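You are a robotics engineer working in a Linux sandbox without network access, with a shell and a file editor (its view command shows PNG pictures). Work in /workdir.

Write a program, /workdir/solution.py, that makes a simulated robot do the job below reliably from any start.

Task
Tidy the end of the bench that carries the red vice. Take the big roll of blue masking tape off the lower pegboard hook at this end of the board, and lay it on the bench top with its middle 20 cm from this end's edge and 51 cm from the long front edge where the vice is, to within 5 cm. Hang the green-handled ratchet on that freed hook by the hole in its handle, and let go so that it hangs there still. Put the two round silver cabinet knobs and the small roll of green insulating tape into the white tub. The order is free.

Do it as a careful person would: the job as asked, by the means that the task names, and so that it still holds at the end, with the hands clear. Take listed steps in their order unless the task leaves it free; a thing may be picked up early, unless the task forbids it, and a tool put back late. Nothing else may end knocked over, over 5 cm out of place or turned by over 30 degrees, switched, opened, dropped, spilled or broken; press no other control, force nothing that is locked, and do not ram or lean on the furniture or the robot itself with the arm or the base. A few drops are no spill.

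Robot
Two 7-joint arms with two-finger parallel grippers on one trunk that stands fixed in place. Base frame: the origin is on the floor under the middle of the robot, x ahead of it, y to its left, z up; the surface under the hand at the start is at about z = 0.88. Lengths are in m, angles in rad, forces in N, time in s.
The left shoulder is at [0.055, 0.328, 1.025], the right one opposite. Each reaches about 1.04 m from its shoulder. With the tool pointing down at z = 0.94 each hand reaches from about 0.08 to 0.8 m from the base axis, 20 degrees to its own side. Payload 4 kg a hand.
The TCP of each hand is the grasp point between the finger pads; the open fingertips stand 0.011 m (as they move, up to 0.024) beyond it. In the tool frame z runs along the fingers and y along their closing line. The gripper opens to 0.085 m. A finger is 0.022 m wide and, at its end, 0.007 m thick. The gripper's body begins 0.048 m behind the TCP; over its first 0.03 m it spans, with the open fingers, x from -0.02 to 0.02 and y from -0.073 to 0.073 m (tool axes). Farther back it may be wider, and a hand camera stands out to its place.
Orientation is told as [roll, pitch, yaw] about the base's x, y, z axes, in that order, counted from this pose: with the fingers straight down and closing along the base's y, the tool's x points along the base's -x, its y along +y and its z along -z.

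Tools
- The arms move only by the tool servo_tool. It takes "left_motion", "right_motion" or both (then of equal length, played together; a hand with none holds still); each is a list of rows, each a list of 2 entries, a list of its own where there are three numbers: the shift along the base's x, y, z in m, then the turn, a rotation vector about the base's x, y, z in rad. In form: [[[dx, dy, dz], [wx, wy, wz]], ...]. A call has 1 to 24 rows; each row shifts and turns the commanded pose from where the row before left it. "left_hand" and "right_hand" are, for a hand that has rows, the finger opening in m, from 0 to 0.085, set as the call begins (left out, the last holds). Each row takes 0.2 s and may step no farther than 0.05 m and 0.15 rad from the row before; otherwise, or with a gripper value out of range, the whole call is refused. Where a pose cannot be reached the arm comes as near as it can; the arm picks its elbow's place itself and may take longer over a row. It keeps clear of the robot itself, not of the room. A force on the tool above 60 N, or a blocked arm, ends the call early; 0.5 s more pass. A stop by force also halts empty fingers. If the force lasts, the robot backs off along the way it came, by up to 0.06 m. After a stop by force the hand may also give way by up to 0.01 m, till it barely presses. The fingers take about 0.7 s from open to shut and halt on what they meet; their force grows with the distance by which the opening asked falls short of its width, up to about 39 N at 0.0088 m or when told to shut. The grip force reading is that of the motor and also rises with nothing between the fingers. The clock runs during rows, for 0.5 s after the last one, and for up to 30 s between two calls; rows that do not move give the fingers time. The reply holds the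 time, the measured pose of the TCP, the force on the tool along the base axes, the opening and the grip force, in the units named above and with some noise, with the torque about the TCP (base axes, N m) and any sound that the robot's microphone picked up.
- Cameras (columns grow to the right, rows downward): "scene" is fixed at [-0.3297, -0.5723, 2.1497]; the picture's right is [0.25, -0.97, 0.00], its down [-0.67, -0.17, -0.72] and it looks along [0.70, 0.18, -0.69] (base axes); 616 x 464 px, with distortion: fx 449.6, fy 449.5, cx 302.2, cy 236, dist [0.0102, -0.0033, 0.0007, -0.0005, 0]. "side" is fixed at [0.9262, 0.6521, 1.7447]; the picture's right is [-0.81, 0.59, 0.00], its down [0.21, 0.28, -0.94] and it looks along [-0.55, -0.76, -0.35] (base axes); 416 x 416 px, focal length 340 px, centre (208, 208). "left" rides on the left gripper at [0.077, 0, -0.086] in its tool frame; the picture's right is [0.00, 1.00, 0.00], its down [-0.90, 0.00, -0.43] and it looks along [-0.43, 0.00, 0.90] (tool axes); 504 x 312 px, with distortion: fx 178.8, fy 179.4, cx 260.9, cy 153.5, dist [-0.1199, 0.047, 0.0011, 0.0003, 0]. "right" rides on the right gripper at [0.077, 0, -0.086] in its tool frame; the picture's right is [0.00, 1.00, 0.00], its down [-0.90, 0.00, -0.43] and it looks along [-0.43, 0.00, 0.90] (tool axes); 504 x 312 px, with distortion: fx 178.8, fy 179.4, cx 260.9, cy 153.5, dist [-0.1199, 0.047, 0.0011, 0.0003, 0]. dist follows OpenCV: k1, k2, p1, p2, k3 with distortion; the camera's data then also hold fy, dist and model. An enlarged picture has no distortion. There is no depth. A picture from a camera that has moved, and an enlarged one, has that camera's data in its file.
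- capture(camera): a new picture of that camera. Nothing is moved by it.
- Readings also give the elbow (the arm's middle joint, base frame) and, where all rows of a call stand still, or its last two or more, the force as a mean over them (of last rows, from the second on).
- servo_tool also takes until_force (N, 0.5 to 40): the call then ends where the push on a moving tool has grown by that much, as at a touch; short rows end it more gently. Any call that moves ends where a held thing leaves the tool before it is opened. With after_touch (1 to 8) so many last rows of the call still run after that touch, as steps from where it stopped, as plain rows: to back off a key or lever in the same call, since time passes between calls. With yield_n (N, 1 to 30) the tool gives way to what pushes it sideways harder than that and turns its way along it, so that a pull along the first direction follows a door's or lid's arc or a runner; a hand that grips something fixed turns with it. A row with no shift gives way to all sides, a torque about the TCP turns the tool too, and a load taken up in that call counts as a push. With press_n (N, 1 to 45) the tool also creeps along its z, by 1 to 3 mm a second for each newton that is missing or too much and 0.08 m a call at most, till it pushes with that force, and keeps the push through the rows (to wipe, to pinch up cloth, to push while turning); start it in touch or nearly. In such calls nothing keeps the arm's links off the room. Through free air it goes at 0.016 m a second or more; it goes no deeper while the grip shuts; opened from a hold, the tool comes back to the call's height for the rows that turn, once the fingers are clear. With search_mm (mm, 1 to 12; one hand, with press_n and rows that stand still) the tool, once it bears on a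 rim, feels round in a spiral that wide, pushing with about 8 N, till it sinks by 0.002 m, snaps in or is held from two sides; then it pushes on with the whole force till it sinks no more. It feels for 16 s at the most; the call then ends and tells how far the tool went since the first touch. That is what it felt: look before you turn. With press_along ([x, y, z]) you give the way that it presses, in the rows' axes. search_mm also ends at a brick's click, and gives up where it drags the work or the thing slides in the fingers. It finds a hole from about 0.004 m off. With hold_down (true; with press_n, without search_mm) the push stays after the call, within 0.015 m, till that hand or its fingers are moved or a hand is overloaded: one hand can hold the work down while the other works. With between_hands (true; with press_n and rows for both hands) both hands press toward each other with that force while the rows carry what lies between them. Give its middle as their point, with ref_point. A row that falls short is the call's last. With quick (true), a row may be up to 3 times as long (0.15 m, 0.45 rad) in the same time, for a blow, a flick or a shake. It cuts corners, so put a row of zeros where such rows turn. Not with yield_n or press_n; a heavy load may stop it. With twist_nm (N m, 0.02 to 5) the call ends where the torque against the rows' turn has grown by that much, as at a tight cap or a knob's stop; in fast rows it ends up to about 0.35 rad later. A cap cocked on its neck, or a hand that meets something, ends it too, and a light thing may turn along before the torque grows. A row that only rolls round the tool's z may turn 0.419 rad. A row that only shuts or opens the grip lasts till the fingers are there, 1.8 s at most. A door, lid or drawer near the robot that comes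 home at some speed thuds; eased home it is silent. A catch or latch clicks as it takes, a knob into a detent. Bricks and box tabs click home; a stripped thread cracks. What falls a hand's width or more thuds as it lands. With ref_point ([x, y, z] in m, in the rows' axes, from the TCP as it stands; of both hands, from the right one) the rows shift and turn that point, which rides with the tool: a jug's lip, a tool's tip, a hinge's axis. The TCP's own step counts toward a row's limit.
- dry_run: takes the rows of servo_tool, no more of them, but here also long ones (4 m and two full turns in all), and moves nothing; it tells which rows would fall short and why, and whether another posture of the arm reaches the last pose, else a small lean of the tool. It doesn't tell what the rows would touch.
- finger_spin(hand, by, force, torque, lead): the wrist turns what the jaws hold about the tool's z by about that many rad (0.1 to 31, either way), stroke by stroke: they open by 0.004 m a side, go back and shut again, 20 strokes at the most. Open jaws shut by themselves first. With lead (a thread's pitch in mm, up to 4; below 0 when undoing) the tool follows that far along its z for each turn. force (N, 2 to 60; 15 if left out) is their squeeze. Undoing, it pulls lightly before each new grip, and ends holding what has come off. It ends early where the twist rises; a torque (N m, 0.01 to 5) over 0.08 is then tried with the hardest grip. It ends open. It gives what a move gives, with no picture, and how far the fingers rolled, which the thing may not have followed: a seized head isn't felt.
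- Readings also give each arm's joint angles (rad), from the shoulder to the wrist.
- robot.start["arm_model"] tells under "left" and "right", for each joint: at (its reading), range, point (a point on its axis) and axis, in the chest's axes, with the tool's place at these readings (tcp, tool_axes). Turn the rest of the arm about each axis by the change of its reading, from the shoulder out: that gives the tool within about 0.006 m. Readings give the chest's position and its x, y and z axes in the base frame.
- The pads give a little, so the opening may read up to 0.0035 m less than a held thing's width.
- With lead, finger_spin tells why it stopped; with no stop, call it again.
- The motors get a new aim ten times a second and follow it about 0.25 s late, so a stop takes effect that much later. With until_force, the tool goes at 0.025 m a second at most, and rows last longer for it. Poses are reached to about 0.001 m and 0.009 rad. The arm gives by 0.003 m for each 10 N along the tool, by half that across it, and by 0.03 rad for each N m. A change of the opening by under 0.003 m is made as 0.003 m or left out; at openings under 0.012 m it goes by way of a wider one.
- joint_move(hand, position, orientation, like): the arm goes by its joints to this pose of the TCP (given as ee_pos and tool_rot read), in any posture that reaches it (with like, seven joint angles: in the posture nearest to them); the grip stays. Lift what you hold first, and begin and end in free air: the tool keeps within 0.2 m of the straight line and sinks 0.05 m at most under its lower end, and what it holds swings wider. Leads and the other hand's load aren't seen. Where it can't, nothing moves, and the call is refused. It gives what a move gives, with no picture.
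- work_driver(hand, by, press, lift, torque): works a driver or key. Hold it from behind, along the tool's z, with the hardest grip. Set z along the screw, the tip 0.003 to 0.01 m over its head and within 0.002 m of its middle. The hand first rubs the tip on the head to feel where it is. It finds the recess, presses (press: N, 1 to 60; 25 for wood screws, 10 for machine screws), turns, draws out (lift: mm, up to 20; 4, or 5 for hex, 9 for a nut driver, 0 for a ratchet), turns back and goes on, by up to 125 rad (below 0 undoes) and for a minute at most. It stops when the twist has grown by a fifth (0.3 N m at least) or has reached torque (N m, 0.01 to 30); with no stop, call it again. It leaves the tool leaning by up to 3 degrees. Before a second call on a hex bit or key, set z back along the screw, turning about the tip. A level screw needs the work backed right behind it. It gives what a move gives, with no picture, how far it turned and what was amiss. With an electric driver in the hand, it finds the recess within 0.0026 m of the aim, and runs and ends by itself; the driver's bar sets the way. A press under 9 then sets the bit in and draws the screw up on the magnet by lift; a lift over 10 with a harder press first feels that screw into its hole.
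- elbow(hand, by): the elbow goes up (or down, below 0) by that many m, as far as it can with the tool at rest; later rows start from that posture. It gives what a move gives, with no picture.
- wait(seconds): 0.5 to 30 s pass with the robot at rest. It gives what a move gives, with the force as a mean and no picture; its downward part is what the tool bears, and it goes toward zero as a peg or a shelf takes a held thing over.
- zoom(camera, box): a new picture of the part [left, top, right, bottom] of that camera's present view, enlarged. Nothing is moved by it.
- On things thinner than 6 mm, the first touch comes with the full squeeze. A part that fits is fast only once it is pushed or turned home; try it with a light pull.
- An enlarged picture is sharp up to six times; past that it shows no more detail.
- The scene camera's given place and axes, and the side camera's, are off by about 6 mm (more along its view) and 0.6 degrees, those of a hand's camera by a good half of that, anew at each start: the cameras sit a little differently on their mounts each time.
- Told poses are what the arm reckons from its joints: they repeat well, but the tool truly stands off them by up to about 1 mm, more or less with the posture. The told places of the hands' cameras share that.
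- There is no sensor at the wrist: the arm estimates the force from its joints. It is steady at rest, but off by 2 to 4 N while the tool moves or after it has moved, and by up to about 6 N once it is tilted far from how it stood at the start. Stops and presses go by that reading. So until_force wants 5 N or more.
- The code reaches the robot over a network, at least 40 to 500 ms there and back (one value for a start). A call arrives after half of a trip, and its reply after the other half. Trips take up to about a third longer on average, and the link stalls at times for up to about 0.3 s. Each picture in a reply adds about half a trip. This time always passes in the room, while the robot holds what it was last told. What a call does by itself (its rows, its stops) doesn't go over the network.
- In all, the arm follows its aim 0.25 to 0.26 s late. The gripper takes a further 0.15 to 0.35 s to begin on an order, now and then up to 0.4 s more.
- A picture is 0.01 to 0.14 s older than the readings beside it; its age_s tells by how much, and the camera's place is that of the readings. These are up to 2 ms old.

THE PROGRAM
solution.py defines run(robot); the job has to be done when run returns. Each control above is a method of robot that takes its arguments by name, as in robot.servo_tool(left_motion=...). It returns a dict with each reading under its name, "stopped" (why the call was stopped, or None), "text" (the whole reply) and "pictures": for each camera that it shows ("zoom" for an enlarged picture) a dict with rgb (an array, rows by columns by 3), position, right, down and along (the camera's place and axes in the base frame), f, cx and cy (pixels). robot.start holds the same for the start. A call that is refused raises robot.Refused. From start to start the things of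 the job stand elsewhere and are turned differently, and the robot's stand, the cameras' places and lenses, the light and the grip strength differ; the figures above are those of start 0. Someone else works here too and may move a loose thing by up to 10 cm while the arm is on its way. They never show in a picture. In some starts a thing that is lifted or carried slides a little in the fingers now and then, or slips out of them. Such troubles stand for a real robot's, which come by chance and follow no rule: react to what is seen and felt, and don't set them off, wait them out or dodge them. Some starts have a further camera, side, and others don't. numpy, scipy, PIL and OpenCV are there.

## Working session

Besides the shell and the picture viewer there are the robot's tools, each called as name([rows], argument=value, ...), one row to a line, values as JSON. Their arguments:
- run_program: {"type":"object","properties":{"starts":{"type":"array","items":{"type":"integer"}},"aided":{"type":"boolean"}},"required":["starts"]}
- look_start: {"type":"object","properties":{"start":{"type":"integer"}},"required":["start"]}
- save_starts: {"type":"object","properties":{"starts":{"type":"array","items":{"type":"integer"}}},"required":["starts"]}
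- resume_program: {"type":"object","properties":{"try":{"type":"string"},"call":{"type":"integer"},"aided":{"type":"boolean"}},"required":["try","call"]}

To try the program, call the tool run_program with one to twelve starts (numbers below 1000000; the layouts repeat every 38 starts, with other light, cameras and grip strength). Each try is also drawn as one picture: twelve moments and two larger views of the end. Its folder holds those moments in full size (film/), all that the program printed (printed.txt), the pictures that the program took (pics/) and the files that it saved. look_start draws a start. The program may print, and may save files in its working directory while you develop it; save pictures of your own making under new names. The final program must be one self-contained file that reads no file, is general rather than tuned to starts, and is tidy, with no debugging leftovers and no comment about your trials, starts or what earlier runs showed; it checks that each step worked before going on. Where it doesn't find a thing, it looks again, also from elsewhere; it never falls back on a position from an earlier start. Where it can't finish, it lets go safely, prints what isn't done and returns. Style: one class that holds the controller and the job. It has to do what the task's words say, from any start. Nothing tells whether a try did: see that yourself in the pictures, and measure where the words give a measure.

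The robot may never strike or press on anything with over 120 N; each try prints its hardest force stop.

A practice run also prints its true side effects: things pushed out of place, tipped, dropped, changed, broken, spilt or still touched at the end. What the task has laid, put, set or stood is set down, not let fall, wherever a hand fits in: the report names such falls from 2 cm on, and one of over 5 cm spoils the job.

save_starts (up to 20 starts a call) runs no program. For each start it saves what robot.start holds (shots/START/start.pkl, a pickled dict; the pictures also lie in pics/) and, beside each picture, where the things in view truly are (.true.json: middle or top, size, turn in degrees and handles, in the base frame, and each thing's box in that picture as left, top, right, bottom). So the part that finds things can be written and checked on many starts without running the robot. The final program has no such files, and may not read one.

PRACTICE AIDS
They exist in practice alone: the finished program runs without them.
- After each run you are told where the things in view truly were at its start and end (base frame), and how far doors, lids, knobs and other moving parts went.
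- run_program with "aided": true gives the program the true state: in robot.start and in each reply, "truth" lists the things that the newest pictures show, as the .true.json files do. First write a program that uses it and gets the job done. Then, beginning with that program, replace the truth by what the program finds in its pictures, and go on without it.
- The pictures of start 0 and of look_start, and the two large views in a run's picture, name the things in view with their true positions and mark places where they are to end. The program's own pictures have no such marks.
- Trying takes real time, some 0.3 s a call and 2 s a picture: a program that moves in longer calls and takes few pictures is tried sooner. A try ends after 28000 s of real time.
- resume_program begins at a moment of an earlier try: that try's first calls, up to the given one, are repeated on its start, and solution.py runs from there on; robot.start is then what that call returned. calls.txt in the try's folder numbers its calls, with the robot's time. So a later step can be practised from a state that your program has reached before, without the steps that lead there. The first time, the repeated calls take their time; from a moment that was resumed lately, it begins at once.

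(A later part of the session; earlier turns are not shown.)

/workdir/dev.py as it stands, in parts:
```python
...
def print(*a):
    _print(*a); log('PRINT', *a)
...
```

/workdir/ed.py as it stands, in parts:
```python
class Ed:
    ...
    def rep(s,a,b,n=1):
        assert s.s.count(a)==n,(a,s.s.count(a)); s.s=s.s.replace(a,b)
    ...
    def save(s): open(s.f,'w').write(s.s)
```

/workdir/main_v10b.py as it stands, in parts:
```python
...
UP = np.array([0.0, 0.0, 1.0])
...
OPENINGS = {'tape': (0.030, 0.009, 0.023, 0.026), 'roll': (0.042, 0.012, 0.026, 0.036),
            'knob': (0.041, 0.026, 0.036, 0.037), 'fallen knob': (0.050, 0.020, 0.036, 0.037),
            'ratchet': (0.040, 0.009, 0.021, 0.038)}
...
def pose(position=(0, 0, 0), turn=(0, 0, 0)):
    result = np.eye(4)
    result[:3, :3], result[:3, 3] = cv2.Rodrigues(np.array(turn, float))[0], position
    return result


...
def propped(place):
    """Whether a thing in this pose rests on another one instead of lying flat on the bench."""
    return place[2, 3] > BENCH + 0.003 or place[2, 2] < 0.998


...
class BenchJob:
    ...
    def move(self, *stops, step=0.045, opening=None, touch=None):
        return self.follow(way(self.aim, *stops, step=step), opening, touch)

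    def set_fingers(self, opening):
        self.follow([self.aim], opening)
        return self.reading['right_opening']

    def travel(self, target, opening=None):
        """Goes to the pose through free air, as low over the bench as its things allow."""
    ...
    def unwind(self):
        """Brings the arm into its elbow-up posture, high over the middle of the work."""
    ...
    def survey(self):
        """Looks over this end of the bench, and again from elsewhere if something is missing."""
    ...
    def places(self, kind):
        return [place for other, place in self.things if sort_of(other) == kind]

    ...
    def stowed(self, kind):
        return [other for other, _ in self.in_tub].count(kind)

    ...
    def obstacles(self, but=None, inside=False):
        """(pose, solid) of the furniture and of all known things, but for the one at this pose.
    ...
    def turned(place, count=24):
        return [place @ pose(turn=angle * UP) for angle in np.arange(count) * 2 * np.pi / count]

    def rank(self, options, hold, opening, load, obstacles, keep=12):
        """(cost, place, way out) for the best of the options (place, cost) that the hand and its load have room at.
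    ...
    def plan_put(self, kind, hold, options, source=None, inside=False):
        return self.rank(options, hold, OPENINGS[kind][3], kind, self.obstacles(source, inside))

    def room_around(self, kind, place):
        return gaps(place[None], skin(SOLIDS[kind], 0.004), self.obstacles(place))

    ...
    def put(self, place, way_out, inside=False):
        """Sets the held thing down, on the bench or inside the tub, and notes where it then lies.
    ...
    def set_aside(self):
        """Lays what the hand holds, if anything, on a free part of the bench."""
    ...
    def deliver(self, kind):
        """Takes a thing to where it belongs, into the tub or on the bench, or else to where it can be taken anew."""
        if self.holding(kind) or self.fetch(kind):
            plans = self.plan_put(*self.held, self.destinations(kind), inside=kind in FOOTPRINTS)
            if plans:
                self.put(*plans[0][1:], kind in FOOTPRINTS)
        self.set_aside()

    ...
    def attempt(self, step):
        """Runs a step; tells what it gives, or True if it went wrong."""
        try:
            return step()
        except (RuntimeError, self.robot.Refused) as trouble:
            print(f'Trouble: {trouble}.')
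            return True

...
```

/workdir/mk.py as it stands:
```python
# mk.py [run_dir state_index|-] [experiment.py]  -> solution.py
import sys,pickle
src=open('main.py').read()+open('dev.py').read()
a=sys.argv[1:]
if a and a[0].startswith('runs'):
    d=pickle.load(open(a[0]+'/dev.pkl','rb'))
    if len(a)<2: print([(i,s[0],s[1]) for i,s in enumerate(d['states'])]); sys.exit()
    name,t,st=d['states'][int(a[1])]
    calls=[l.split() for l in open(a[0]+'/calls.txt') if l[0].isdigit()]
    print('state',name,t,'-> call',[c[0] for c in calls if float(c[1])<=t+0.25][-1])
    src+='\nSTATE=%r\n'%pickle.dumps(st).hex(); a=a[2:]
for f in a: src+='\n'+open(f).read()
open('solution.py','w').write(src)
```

```bash
cd /workdir && cat ed.py && python3 - <<'E'
from ed import Ed
e=Ed()
e.rep('''        """Takes a thing up; sets it back at once if it is felt to slide."""
''','''        """Takes a thing up. If it is felt to slide, it is set back at once, unless it lay on another thing."""
''')
e.rep('''            self.put(stance, way_out)
            raise RuntimeError(f'the {kind} slid in the fingers')''','''            if self.lies_free(kind, place) and not propped(place):
                self.put(stance, way_out)
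            raise RuntimeError(f'the {kind} slid in the fingers')''')
e.rep('''    def plan_pick(self, kind, place, hold):''','''    def lies_free(self, kind, place):
        return self.room_around(kind, place).min() > -0.003

    def plan_pick(self, kind, place, hold):''')
e.rep('''        free = self.room_around(kind, place).min() > -0.003
        return self.rank(options, hold, OPENINGS[kind][0], kind if free else None, self.obstacles(place))''','''        load = kind if self.lies_free(kind, place) else None
        return self.rank(options, hold, OPENINGS[kind][0], load, self.obstacles(place))''')
e.save()
E
cat > e_stack.py <<'E'
def EXPERIMENT(j):
    rng = np.random.default_rng(int(j.lens['rgb'].astype(np.int64).sum()) % 100000)
    def sv(): j.attempt(j.set_aside); j.unwind(); j.survey()
    def fetch():
        for _ in range(3):
            try: j.fetch('tape'); return True
            except RuntimeError as e: print('  trouble', e); sv()
    sv()
    modes = [('ratchet', (-0.05, 0.004), 0.027), ('ratchet', (0.035, 0.016), 0.025), ('ratchet', (-0.04, -0.025), 0.027), ('knob', (0.024, 0), 0.03), ('ratchet', (0.083, 0.02), 0.037)]
    for m in [2, rng.choice([0, 1]), rng.choice([3, 4])]:
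        other, off, h = modes[m]
        if not fetch(): print('STUCK'); return
        try:
            if not j.places(other): j.set_aside(); sv(); fetch()
            hold = j.held[1]; spots = [p @ pose((*off, h)) for p in j.places(other)]
            plan = j.plan_put('tape', hold, [(p, 0) for s in spots for p in j.turned(s)])[0]; tool = plan[1] @ hold
            j.travel(pose(plan[2][1]) @ tool); j.move(pose(plan[2][0]) @ tool, tool); j.held = None; j.set_fingers(0.034); j.move(pose(0.1 * UP) @ tool)
        except (RuntimeError, IndexError, ValueError) as e: print('  setup', e)
        sv(); t = [x for x in j.robot.capture(camera='right').get('truth', []) if 'insul' in str(x)]
        print('mode', m, [(p[:3, 3].round(3).tolist(), 'tilt %.0f' % np.degrees(np.arccos(min(1, p[2, 2])))) for p in j.places('tape')], [k for k, _ in j.things], 'true', t and np.round(t[0]['centre'], 3))
    if fetch(): j.deliver('tape'); print('in tub', j.stowed('tape'))
    else: print('STUCK')
E
python3 mk.py e_stack.py; python3 -c "import solution"
```

```text
class Ed:
    def __init__(s,f='main.py'): s.f=f; s.s=open(f).read()
    def rep(s,a,b,n=1):
        assert s.s.count(a)==n,(a,s.s.count(a)); s.s=s.s.replace(a,b)
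    def between(s,a,b,new):
        i=s.s.index(a); j=s.s.index(b,i); s.s=s.s[:i]+new+s.s[j:]
    def save(s): open(s.f,'w').write(s.s)
```

run_program(starts=[9,21,28,2], aided=true)

```text
start 9: the program ran to its end; ended at 573 s after 193 calls; force stops 0; side effects: none; picture: runs/080_start9/film.png
truly, at the start (base frame, m): masking tape middle [0.402, -0.794, 1.591], turned -11.0 degrees; ratchet middle [0.39, -0.548, 0.896], turned 0.0 degrees; bottom right pegboard hook top [0.402, -0.761, 1.629], turned 180.0 degrees; insulating tape middle [0.559, -0.175, 0.889], turned 44.0 degrees; weighing tub inside top [0.484, -0.407, 0.883], turned -68.0 degrees; cabinet knob middle [0.532, -0.597, 0.892], turned -160.0 degrees; cabinet knob middle [0.451, -0.286, 0.892], turned 46.0 degrees; weighing tub middle [0.484, -0.407, 0.905], turned -68.0 degrees; vice jaw middle [0.34, -0.097, 0.958], slid to 0.0 (shut 0.0, open 0.064); vice screw handle middle [0.316, -0.007, 0.93], turned to 0.0 degrees (shut 0.0, open 3840.0); bench grinder wheels middle [0.77, -0.43, 1.005], turned to 0.0 degrees (shut 0.0, open 180.0)
truly, at the end (base frame, m): masking tape middle [0.402, -0.794, 1.591], turned -11.0 degrees; ratchet middle [0.437, -0.495, 0.896], turned -73.0 degrees; bottom right pegboard hook top [0.402, -0.761, 1.629], turned 180.0 degrees; insulating tape middle [0.51, -0.423, 0.893], turned 12.0 degrees; weighing tub inside top [0.486, -0.405, 0.883], turned -68.0 degrees; cabinet knob middle [0.532, -0.597, 0.892], turned -160.0 degrees; cabinet knob middle [0.451, -0.286, 0.892], turned 46.0 degrees; weighing tub middle [0.486, -0.405, 0.905], turned -68.0 degrees; bench grinder wheels middle [0.77, -0.43, 1.005], turned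 to 0.0 degrees (shut 0.0, open 180.0); vice jaw middle [0.34, -0.097, 0.958], slid to 0.0 (shut 0.0, open 0.064); bench grinder switch middle [0.77, -0.355, 0.908], turned to -7.0 degrees (shut -7.0, open 7.0); vice screw handle middle [0.316, -0.007, 0.93], turned to 0.0 degrees (shut 0.0, open 3840.0)
truly, parts that move: vice jaw slides from 0 (shut) to 64 (open) mm: 0 at the start, 0 to 0 on the way, 0 at the end; vice screw handle turns from 0 (shut) to 3840 (open) degrees: 0 at the start, 0 to 0 on the way, 0 at the end; bench grinder wheels turns from 0 (shut) to 180 (open) degrees: 0 at the start, 0 to 0 on the way, 0 at the end; bench grinder switch turns from -7 (shut) to 7 (open) degrees: -7 at the start, -7 to -7 on the way, -7 at the end
mode 2 [([0.353, -0.573, 0.88], 'tilt 0')] ['tub', 'ratchet', 'tape', 'knob', 'knob'] true [ 0.353 -0.571  0.903]
  trouble the tape slid in the fingers
mode 1 [([0.424, -0.526, 0.88], 'tilt 0')] ['tub', 'ratchet', 'tape', 'knob', 'knob'] true [ 0.425 -0.53   0.9  ]
mode 4 [([0.476, -0.522, 0.88], 'tilt 0')] ['tub', 'ratchet', 'tape', 'knob', 'knob'] true [ 0.474 -0.523  0.898]
  trouble the tape slid in the fingers
in tub 1

start 21: the program ran to its end; ended at 518 s after 194 calls; force stops 0; side effects: none; picture: runs/080_start21/film.png
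truly, at the start (base frame, m): masking tape middle [0.402, -0.794, 1.591], turned -11.0 degrees; ratchet middle [0.462, -0.505, 0.896], turned 22.0 degrees; bottom right pegboard hook top [0.402, -0.761, 1.629], turned 180.0 degrees; insulating tape middle [0.494, -0.165, 0.889], turned -46.0 degrees; weighing tub inside top [0.48, -0.358, 0.883], turned -27.0 degrees; cabinet knob middle [0.25, -0.402, 0.892], turned -26.0 degrees; cabinet knob middle [0.234, -0.581, 0.892], turned -162.0 degrees; weighing tub middle [0.48, -0.358, 0.905], turned -27.0 degrees; vice jaw middle [0.34, -0.097, 0.958], slid to 0.0 (shut 0.0, open 0.064); vice screw handle middle [0.316, -0.007, 0.93], turned to 0.0 degrees (shut 0.0, open 3840.0); bench grinder wheels middle [0.77, -0.43, 1.005], turned to 0.0 degrees (shut 0.0, open 180.0)
truly, at the end (base frame, m): masking tape middle [0.402, -0.794, 1.591], turned -11.0 degrees; ratchet middle [0.462, -0.505, 0.896], turned 22.0 degrees; bottom right pegboard hook top [0.402, -0.761, 1.629], turned 180.0 degrees; insulating tape middle [0.492, -0.386, 0.893], turned -29.0 degrees; weighing tub inside top [0.48, -0.358, 0.883], turned -27.0 degrees; cabinet knob middle [0.25, -0.402, 0.892], turned -26.0 degrees; cabinet knob middle [0.234, -0.581, 0.892], turned -162.0 degrees; weighing tub middle [0.48, -0.358, 0.905], turned -27.0 degrees; vice jaw middle [0.34, -0.097, 0.958], slid to 0.0 (shut 0.0, open 0.064); vice screw handle middle [0.316, -0.007, 0.93], turned to 0.0 degrees (shut 0.0, open 3840.0); bench grinder wheels middle [0.77, -0.43, 1.005], turned to 0.0 degrees (shut 0.0, open 180.0)
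truly, parts that move: vice jaw slides from 0 (shut) to 64 (open) mm: 0 at the start, 0 to 0 on the way, 0 at the end; vice screw handle turns from 0 (shut) to 3840 (open) degrees: 0 at the start, 0 to 0 on the way, 0 at the end; bench grinder wheels turns from 0 (shut) to 180 (open) degrees: 0 at the start, 0 to 0 on the way, 0 at the end; bench grinder switch turns from -7 (shut) to 7 (open) degrees: -7 at the start, -7 to -7 on the way, -7 at the end
mode 2 [([0.428, -0.547, 0.88], 'tilt 0')] ['tub', 'ratchet', 'tape', 'knob', 'knob'] true [ 0.427 -0.544  0.904]
  trouble the tape slid in the fingers
Trouble: the tape slipped from the fingers.
mode 0 [([0.411, -0.521, 0.903], 'tilt 18')] ['tub', 'ratchet', 'tape', 'knob', 'knob'] true [ 0.41  -0.518  0.911]
mode 3 [([0.225, -0.597, 0.896], 'tilt 32')] ['tub', 'ratchet', 'tape', 'knob'] true [ 0.223 -0.6    0.904]
in tub 1

start 28: the program ran to its end; ended at 355 s after 125 calls; force stops 0; side effects: none; picture: runs/080_start28/film.png
truly, at the start (base frame, m): masking tape middle [0.402, -0.794, 1.591], turned -11.0 degrees; ratchet middle [0.37, -0.518, 0.896], turned 0.0 degrees; bottom right pegboard hook top [0.402, -0.761, 1.629], turned 180.0 degrees; insulating tape middle [0.558, -0.161, 0.889], turned -79.0 degrees; weighing tub inside top [0.529, -0.307, 0.883], turned 108.0 degrees; cabinet knob middle [0.511, -0.545, 0.892], turned 0.0 degrees; cabinet knob middle [0.42, -0.463, 0.892], turned -168.0 degrees; weighing tub middle [0.529, -0.307, 0.905], turned 108.0 degrees; vice jaw middle [0.34, -0.097, 0.958], slid to 0.0 (shut 0.0, open 0.064); vice screw handle middle [0.316, -0.007, 0.93], turned to 0.0 degrees (shut 0.0, open 3840.0); bench grinder wheels middle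 [0.77, -0.43, 1.005], turned to 0.0 degrees (shut 0.0, open 180.0)
truly, at the end (base frame, m): masking tape middle [0.402, -0.794, 1.591], turned -11.0 degrees; ratchet middle [0.37, -0.518, 0.896], turned 0.0 degrees; bottom right pegboard hook top [0.402, -0.761, 1.629], turned 180.0 degrees; insulating tape middle [0.472, -0.46, 0.889], turned -9.0 degrees; weighing tub inside top [0.529, -0.307, 0.883], turned 108.0 degrees; cabinet knob middle [0.511, -0.545, 0.892], turned 0.0 degrees; cabinet knob middle [0.419, -0.463, 0.892], turned -168.0 degrees; weighing tub middle [0.529, -0.307, 0.905], turned 108.0 degrees; bench grinder wheels middle [0.77, -0.43, 1.005], turned to 0.0 degrees (shut 0.0, open 180.0); bench grinder switch middle [0.77, -0.355, 0.908], turned to -7.0 degrees (shut -7.0, open 7.0); vice screw handle middle [0.316, -0.007, 0.93], turned to 0.0 degrees (shut 0.0, open 3840.0); vice jaw middle [0.34, -0.097, 0.958], slid to 0.0 (shut 0.0, open 0.064)
truly, parts that move: vice jaw slides from 0 (shut) to 64 (open) mm: 0 at the start, 0 to 0 on the way, 0 at the end; vice screw handle turns from 0 (shut) to 3840 (open) degrees: 0 at the start, 0 to 0 on the way, 0 at the end; bench grinder wheels turns from 0 (shut) to 180 (open) degrees: 0 at the start, 0 to 0 on the way, 0 at the end; bench grinder switch turns from -7 (shut) to 7 (open) degrees: -7 at the start, -7 to -7 on the way, -7 at the end
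mode 2 [([0.336, -0.548, 0.88], 'tilt 0')] ['tub', 'ratchet', 'tape', 'knob', 'knob'] true [ 0.335 -0.545  0.902]
  trouble the tape slid in the fingers
mode 0 [([0.324, -0.519, 0.911], 'tilt 32')] ['tub', 'ratchet', 'tape', 'knob', 'knob'] true [ 0.322 -0.513  0.911]
  setup the tape slipped from the fingers
de); j.unwind(); j.survey()
                                      ~~~~~~~~^^
  File "solution.py", line 466, in unwind
    self.travel(home)
    ~~~~~~~~~~~^^^^^^
  File "solution.py", line 457, in travel
    self.move(*best[1], opening=opening)
    ~~~~~~~~~^^^^^^^^^^^^^^^^^^^^^^^^^^^
  File "solution.py", line 424, in move
    return self.follow(way(self.aim, *stops, step=step), opening, touch)
           ~~~~~~~~~~~^^^^^^^^^^^^^^^^^^^^^^^^^^^^^^^^^^^^^^^^^^^^^^^^^^
  File "solution.py", line 1359, in follow
    try: return super().follow(poses, opening, touch)
                ~~~~~~~~~~~~~~^^^^^^^^^^^^^^^^^^^^^^^
  File "solution.py", line 418, in follow
    raise RuntimeError(f'the arm was stopped: {stopped}' if stopped else 'the arm fell short')
RuntimeError: the arm was stopped: stopped in row 1 (right hand): the held thing left the tool; the commanded pose is now the measured one

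start 2: the program ran to its end; ended at 1037 s after 321 calls; force stops 0; side effects: none; picture: runs/080_start2/film.png
truly, at the start (base frame, m): masking tape middle [0.402, -0.794, 1.591], turned -11.0 degrees; ratchet middle [0.49, -0.507, 0.896], turned 170.0 degrees; bottom right pegboard hook top [0.402, -0.761, 1.629], turned 180.0 degrees; insulating tape middle [0.498, -0.139, 0.889], turned 90.0 degrees; weighing tub inside top [0.461, -0.271, 0.883], turned 89.0 degrees; cabinet knob middle [0.406, -0.387, 0.892], turned -47.0 degrees; cabinet knob middle [0.278, -0.393, 0.892], turned 160.0 degrees; weighing tub middle [0.461, -0.271, 0.905], turned 89.0 degrees; vice jaw middle [0.34, -0.097, 0.958], slid to 0.0 (shut 0.0, open 0.064); vice screw handle middle [0.316, -0.007, 0.93], turned to 0.0 degrees (shut 0.0, open 3840.0); bench grinder wheels middle [0.77, -0.43, 1.005], turned to 0.0 degrees (shut 0.0, open 180.0)
truly, at the end (base frame, m): masking tape middle [0.402, -0.794, 1.591], turned -11.0 degrees; ratchet middle [0.484, -0.51, 0.896], turned 168.0 degrees; bottom right pegboard hook top [0.402, -0.761, 1.629], turned 180.0 degrees; insulating tape middle [0.368, -0.502, 0.911], turned -69.0 degrees; weighing tub inside top [0.461, -0.271, 0.883], turned 89.0 degrees; cabinet knob middle [0.406, -0.387, 0.892], turned -47.0 degrees; cabinet knob middle [0.278, -0.393, 0.892], turned 160.0 degrees; vice jaw middle [0.34, -0.097, 0.958], slid to 0.0 (shut 0.0, open 0.064); weighing tub middle [0.461, -0.271, 0.905], turned 89.0 degrees; vice screw handle middle [0.316, -0.007, 0.93], turned to 0.0 degrees (shut 0.0, open 3840.0)
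truly, parts that move: vice jaw slides from 0 (shut) to 64 (open) mm: 0 at the start, 0 to 0 on the way, 0 at the end; vice screw handle turns from 0 (shut) to 3840 (open) degrees: 0 at the start, 0 to 0 on the way, 0 at the end; bench grinder wheels turns from 0 (shut) to 180 (open) degrees: 0 at the start, 0 to 0 on the way, 0 at the end; bench grinder switch turns from -7 (shut) to 7 (open) degrees: -7 at the start, -7 to -7 on the way, -7 at the end
mode 2 [([0.533, -0.493, 0.894], 'tilt 25')] ['tub', 'tape', 'knob', 'knob'] true [ 0.532 -0.489  0.903]
mode 0 [([0.539, -0.521, 0.905], 'tilt 13')] ['tub', 'tape', 'knob', 'knob'] true [ 0.539 -0.522  0.911]
mode 4 [([0.403, -0.497, 0.88], 'tilt 0')] ['tub', 'ratchet', 'tape', 'knob', 'knob'] true [ 0.405 -0.495  0.901]
  trouble the tape lay too cramped to be taken
  trouble the tape lay too cramped to be taken
  trouble the tape lay too cramped to be taken
STUCK
```

```bash
cd /workdir; cp main.py main_v11.py; grep -n -v "^  mv" runs/080_start2/log.txt | tail -32 | cut -c1-260; echo; tail -22 runs/080_start28/log.txt | cut -c1-260
```

```text
101:PRINT mode 0 [([0.539, -0.521, 0.905], 'tilt 13')] ['tub', 'tape', 'knob', 'knob'] true [ 0.539 -0.522  0.911]
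102:STEP pick tape t 442.9
104:SPOT tape view 58 score 0.89 (0.5386 -0.5232 0.9044) yaw -75.7 shift [-0.5 -2.1]
108:STEP put  t 512.8
113:SPOT tape view 59 score 0.92 (0.5760 -0.6580 0.8800) yaw -90.0 shift [ 0. -2.]
125:SCORES tub[1.09, 0.75] ratchet[1.04, 0.71] roll[0.0, 0.0] tape[0.9, 0.14] knob[0.83, 0.76, 0.5]
126:SURVEY corner (0.2010 -0.1110 0.8800) tub(0.4609 -0.2720 0.8800) yaw -91.0 ratchet(0.4903 -0.5079 0.8800) yaw 170.1 tape(0.5770 -0.6580 0.8800) yaw 179.0 knob(0.4060 -0.3880 0.8800) yaw 179.0 knob(0.2780 -0.3940 0.8800) yaw 179.0 tub: []
127:STEP pick tape t 570.1
129:SPOT tape view 70 score 0.95 (0.5770 -0.6580 0.8800) yaw -76.0 shift [0. 0.]
148:SCORES tub[1.1, 0.75] ratchet[0.97, 0.73] roll[0.0, 0.0] tape[0.89, 0.14] knob[0.84, 0.76, 0.51]
149:SURVEY corner (0.2010 -0.1110 0.8800) tub(0.4610 -0.2720 0.8800) yaw -90.9 ratchet(0.4900 -0.5089 0.8800) yaw 172.7 tape(0.4030 -0.4970 0.8800) yaw 179.0 knob(0.4060 -0.3880 0.8800) yaw 179.0 knob(0.2780 -0.3940 0.8800) yaw 179.0 tub: []
150:PRINT mode 4 [([0.403, -0.497, 0.88], 'tilt 0')] ['tub', 'ratchet', 'tape', 'knob', 'knob'] true [ 0.405 -0.495  0.901]
151:STEP draw_out tape t 665.5
153:SPOT tape view 81 score 0.78 (0.4010 -0.4960 0.8800) yaw 179.0 shift [-2.  1.]
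156:PRINT   trouble the tape lay too cramped to be taken
168:SCORES tub[1.09, 0.75] ratchet[0.97, 0.69] roll[0.0, 0.0] tape[0.87, 0.13] knob[0.87, 0.75, 0.51]
169:SURVEY corner (0.2010 -0.1110 0.8800) tub(0.4619 -0.2721 0.8800) yaw -90.8 ratchet(0.4900 -0.5089 0.8800) yaw 172.7 tape(0.4020 -0.4970 0.8800) yaw 179.1 knob(0.4060 -0.3880 0.8800) yaw 179.1 knob(0.2780 -0.3940 0.8800) yaw 179.1 tub: []
170:STEP draw_out tape t 761.8
172:SPOT tape view 92 score 0.75 (0.4010 -0.4970 0.8800) yaw 179.1 shift [-1.  0.]
177:PRINT   trouble the tape lay too cramped to be taken
189:SCORES tub[1.09, 0.74] ratchet[0.97, 0.71] roll[0.0, 0.0] tape[0.88, 0.13] knob[0.86, 0.76, 0.51]
190:SURVEY corner (0.2010 -0.1110 0.8800) tub(0.4619 -0.2721 0.8800) yaw -90.8 ratchet(0.4894 -0.5117 0.8800) yaw 170.3 tape(0.4020 -0.4970 0.8800) yaw 179.2 knob(0.4060 -0.3880 0.8800) yaw 179.2 knob(0.2780 -0.3950 0.8800) yaw 179.2 tub: []
191:STEP draw_out tape t 852.0
193:SPOT tape view 103 score 0.72 (0.4020 -0.4970 0.8800) yaw 179.2 shift [0. 0.]
198:PRINT   trouble the tape lay too cramped to be taken
210:SCORES tub[1.08, 0.75] ratchet[1.03, 0.71] roll[0.0, 0.0] tape[0.14, 0.11] knob[0.86, 0.75, 0.51]
215:TUB view 117 (0.4619 -0.2720 0.8800) yaw -91.4 tape[0.0, 0.0, 0.0, 0.0] knob[0.29, 0.25, 0.25, 0.24] fallen knob[0.53, 0.49, 0.38, 0.33] []
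223:SCORES tub[1.08, 0.71] ratchet[1.01, 0.68] roll[0.0, 0.0] tape[0.16, 0.11] knob[0.86, 0.78, 0.52] fallen knob[0.54, 0.47, 0.47]
228:TUB view 128 (0.4619 -0.2720 0.8800) yaw -91.3 tape[0.0, 0.0, 0.0, 0.0] knob[0.3, 0.27, 0.26, 0.25] fallen knob[0.56, 0.54, 0.38, 0.35] []
229:SURVEY corner (0.2010 -0.1110 0.8800) tub(0.4619 -0.2720 0.8800) yaw -91.3 ratchet(0.4845 -0.5114 0.8800) yaw 168.8 knob(0.4060 -0.3880 0.8800) yaw 178.6 knob(0.2780 -0.3940 0.8800) yaw 178.6 tub: []
230:PRINT STUCK
231:STEP end t 1036.4

  mv t=354.3 (0.4741 -0.4870 0.9515) hlb [-60.0, -0.0, -0.0] err [ 1.1 -0.1  1.6] w 0.0 F [1.1, -0.8, -0.1] q [-0.0, 0.4, 0.5, 1.7, -0.2, 1.1, -0.5] el 1.41 stopped in row 4 (right hand): the held thing left the tool; the commanded pose is now the 
PRINT   setup the tape slipped from the fingers
  mv t=355.1 (0.4742 -0.4867 0.9740) hlb [-60.0, -0.0, 0.0] err [  54.2 -106.7 -186. ] w 0.0 F [2.9, 0.4, -0.9] q [-0.0, 0.4, 0.5, 1.6, -0.2, 1.2, -0.5] el 1.41 stopped in row 1 (right hand): the held thing left the tool; the commanded pose is now the 
PRINT de); j.unwind(); j.survey()
                                      ~~~~~~~~^^
  File "solution.py", line 466, in unwind
    self.travel(home)
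    ~~~~~~~~~~~^^^^^^
  File "solution.py", line 457, in travel
    self.move(*best[1], opening=opening)
    ~~~~~~~~~^^^^^^^^^^^^^^^^^^^^^^^^^^^
  File "solution.py", line 424, in move
    return self.follow(way(self.aim, *stops, step=step), opening, touch)
           ~~~~~~~~~~~^^^^^^^^^^^^^^^^^^^^^^^^^^^^^^^^^^^^^^^^^^^^^^^^^^
  File "solution.py", line 1359, in follow
    try: return super().follow(poses, opening, touch)
                ~~~~~~~~~~~~~~^^^^^^^^^^^^^^^^^^^^^^^
  File "solution.py", line 418, in follow
    raise RuntimeError(f'the arm was stopped: {stopped}' if stopped else 'the arm fell short')
RuntimeError: the arm was stopped: stopped in row 1 (right hand): the held thing left the tool; the commanded pose is now the measured one

STEP end t 355.1
```

View /workdir/runs/080_start2/film.png

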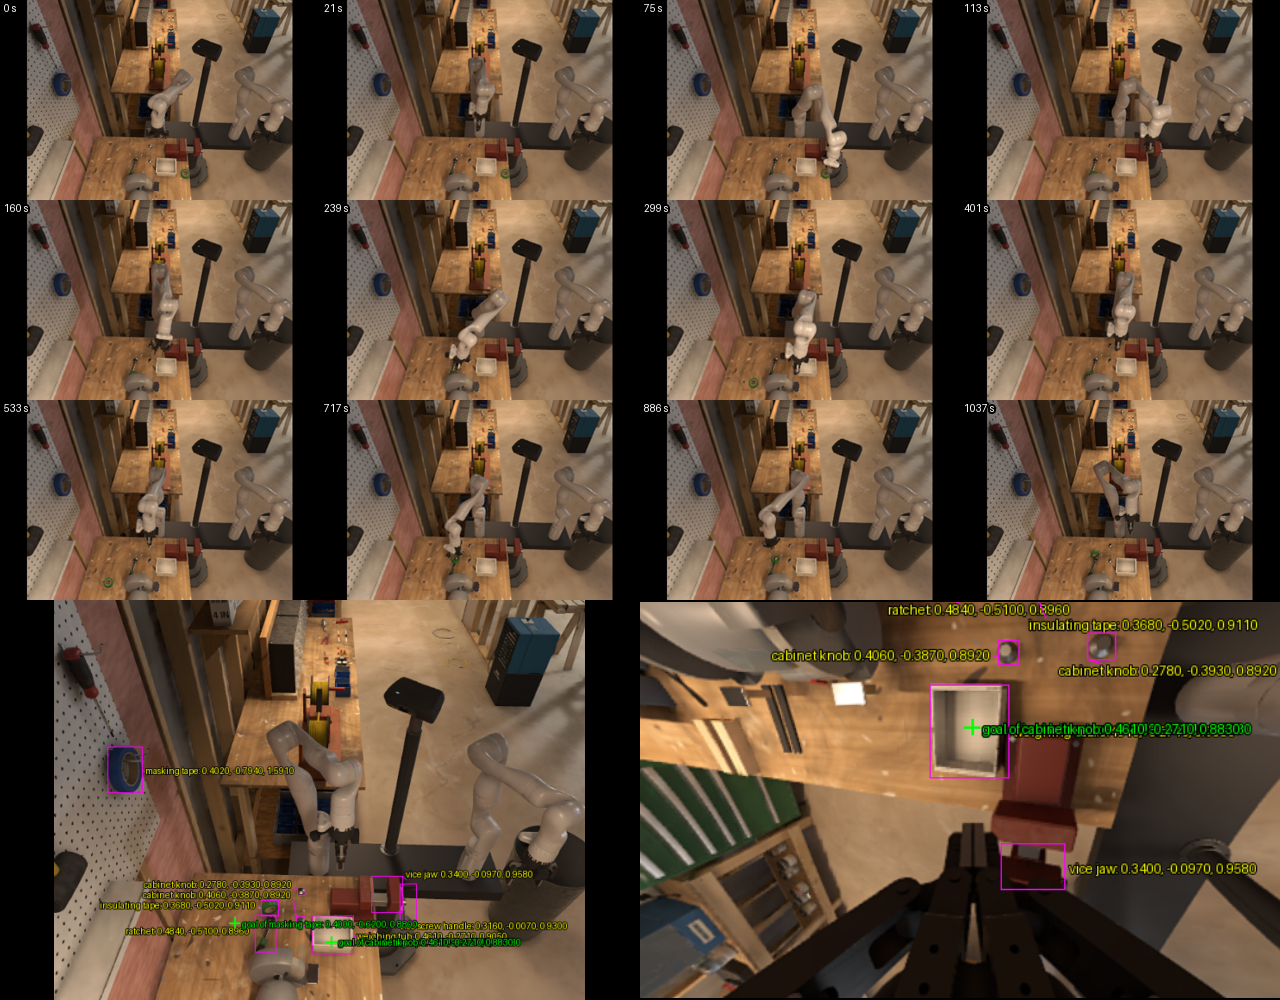

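```bash
cd /workdir && cp main.py solution.py && python3 -c "import solution" && awk 'length>120' solution.py | wc -l && (python3 -m pyflakes solution.py 2>/dev/null; true) && grep -n -i -E "open\(|pickle|truth|start [0-9]|run [0-9]|debug|TODO" solution.py; md5sum solution.py main_v11.py
```

```text
0
f7b8608641546832bb596846a7c1c46c  solution.py
f7b8608641546832bb596846a7c1c46c  main_v11.py
```

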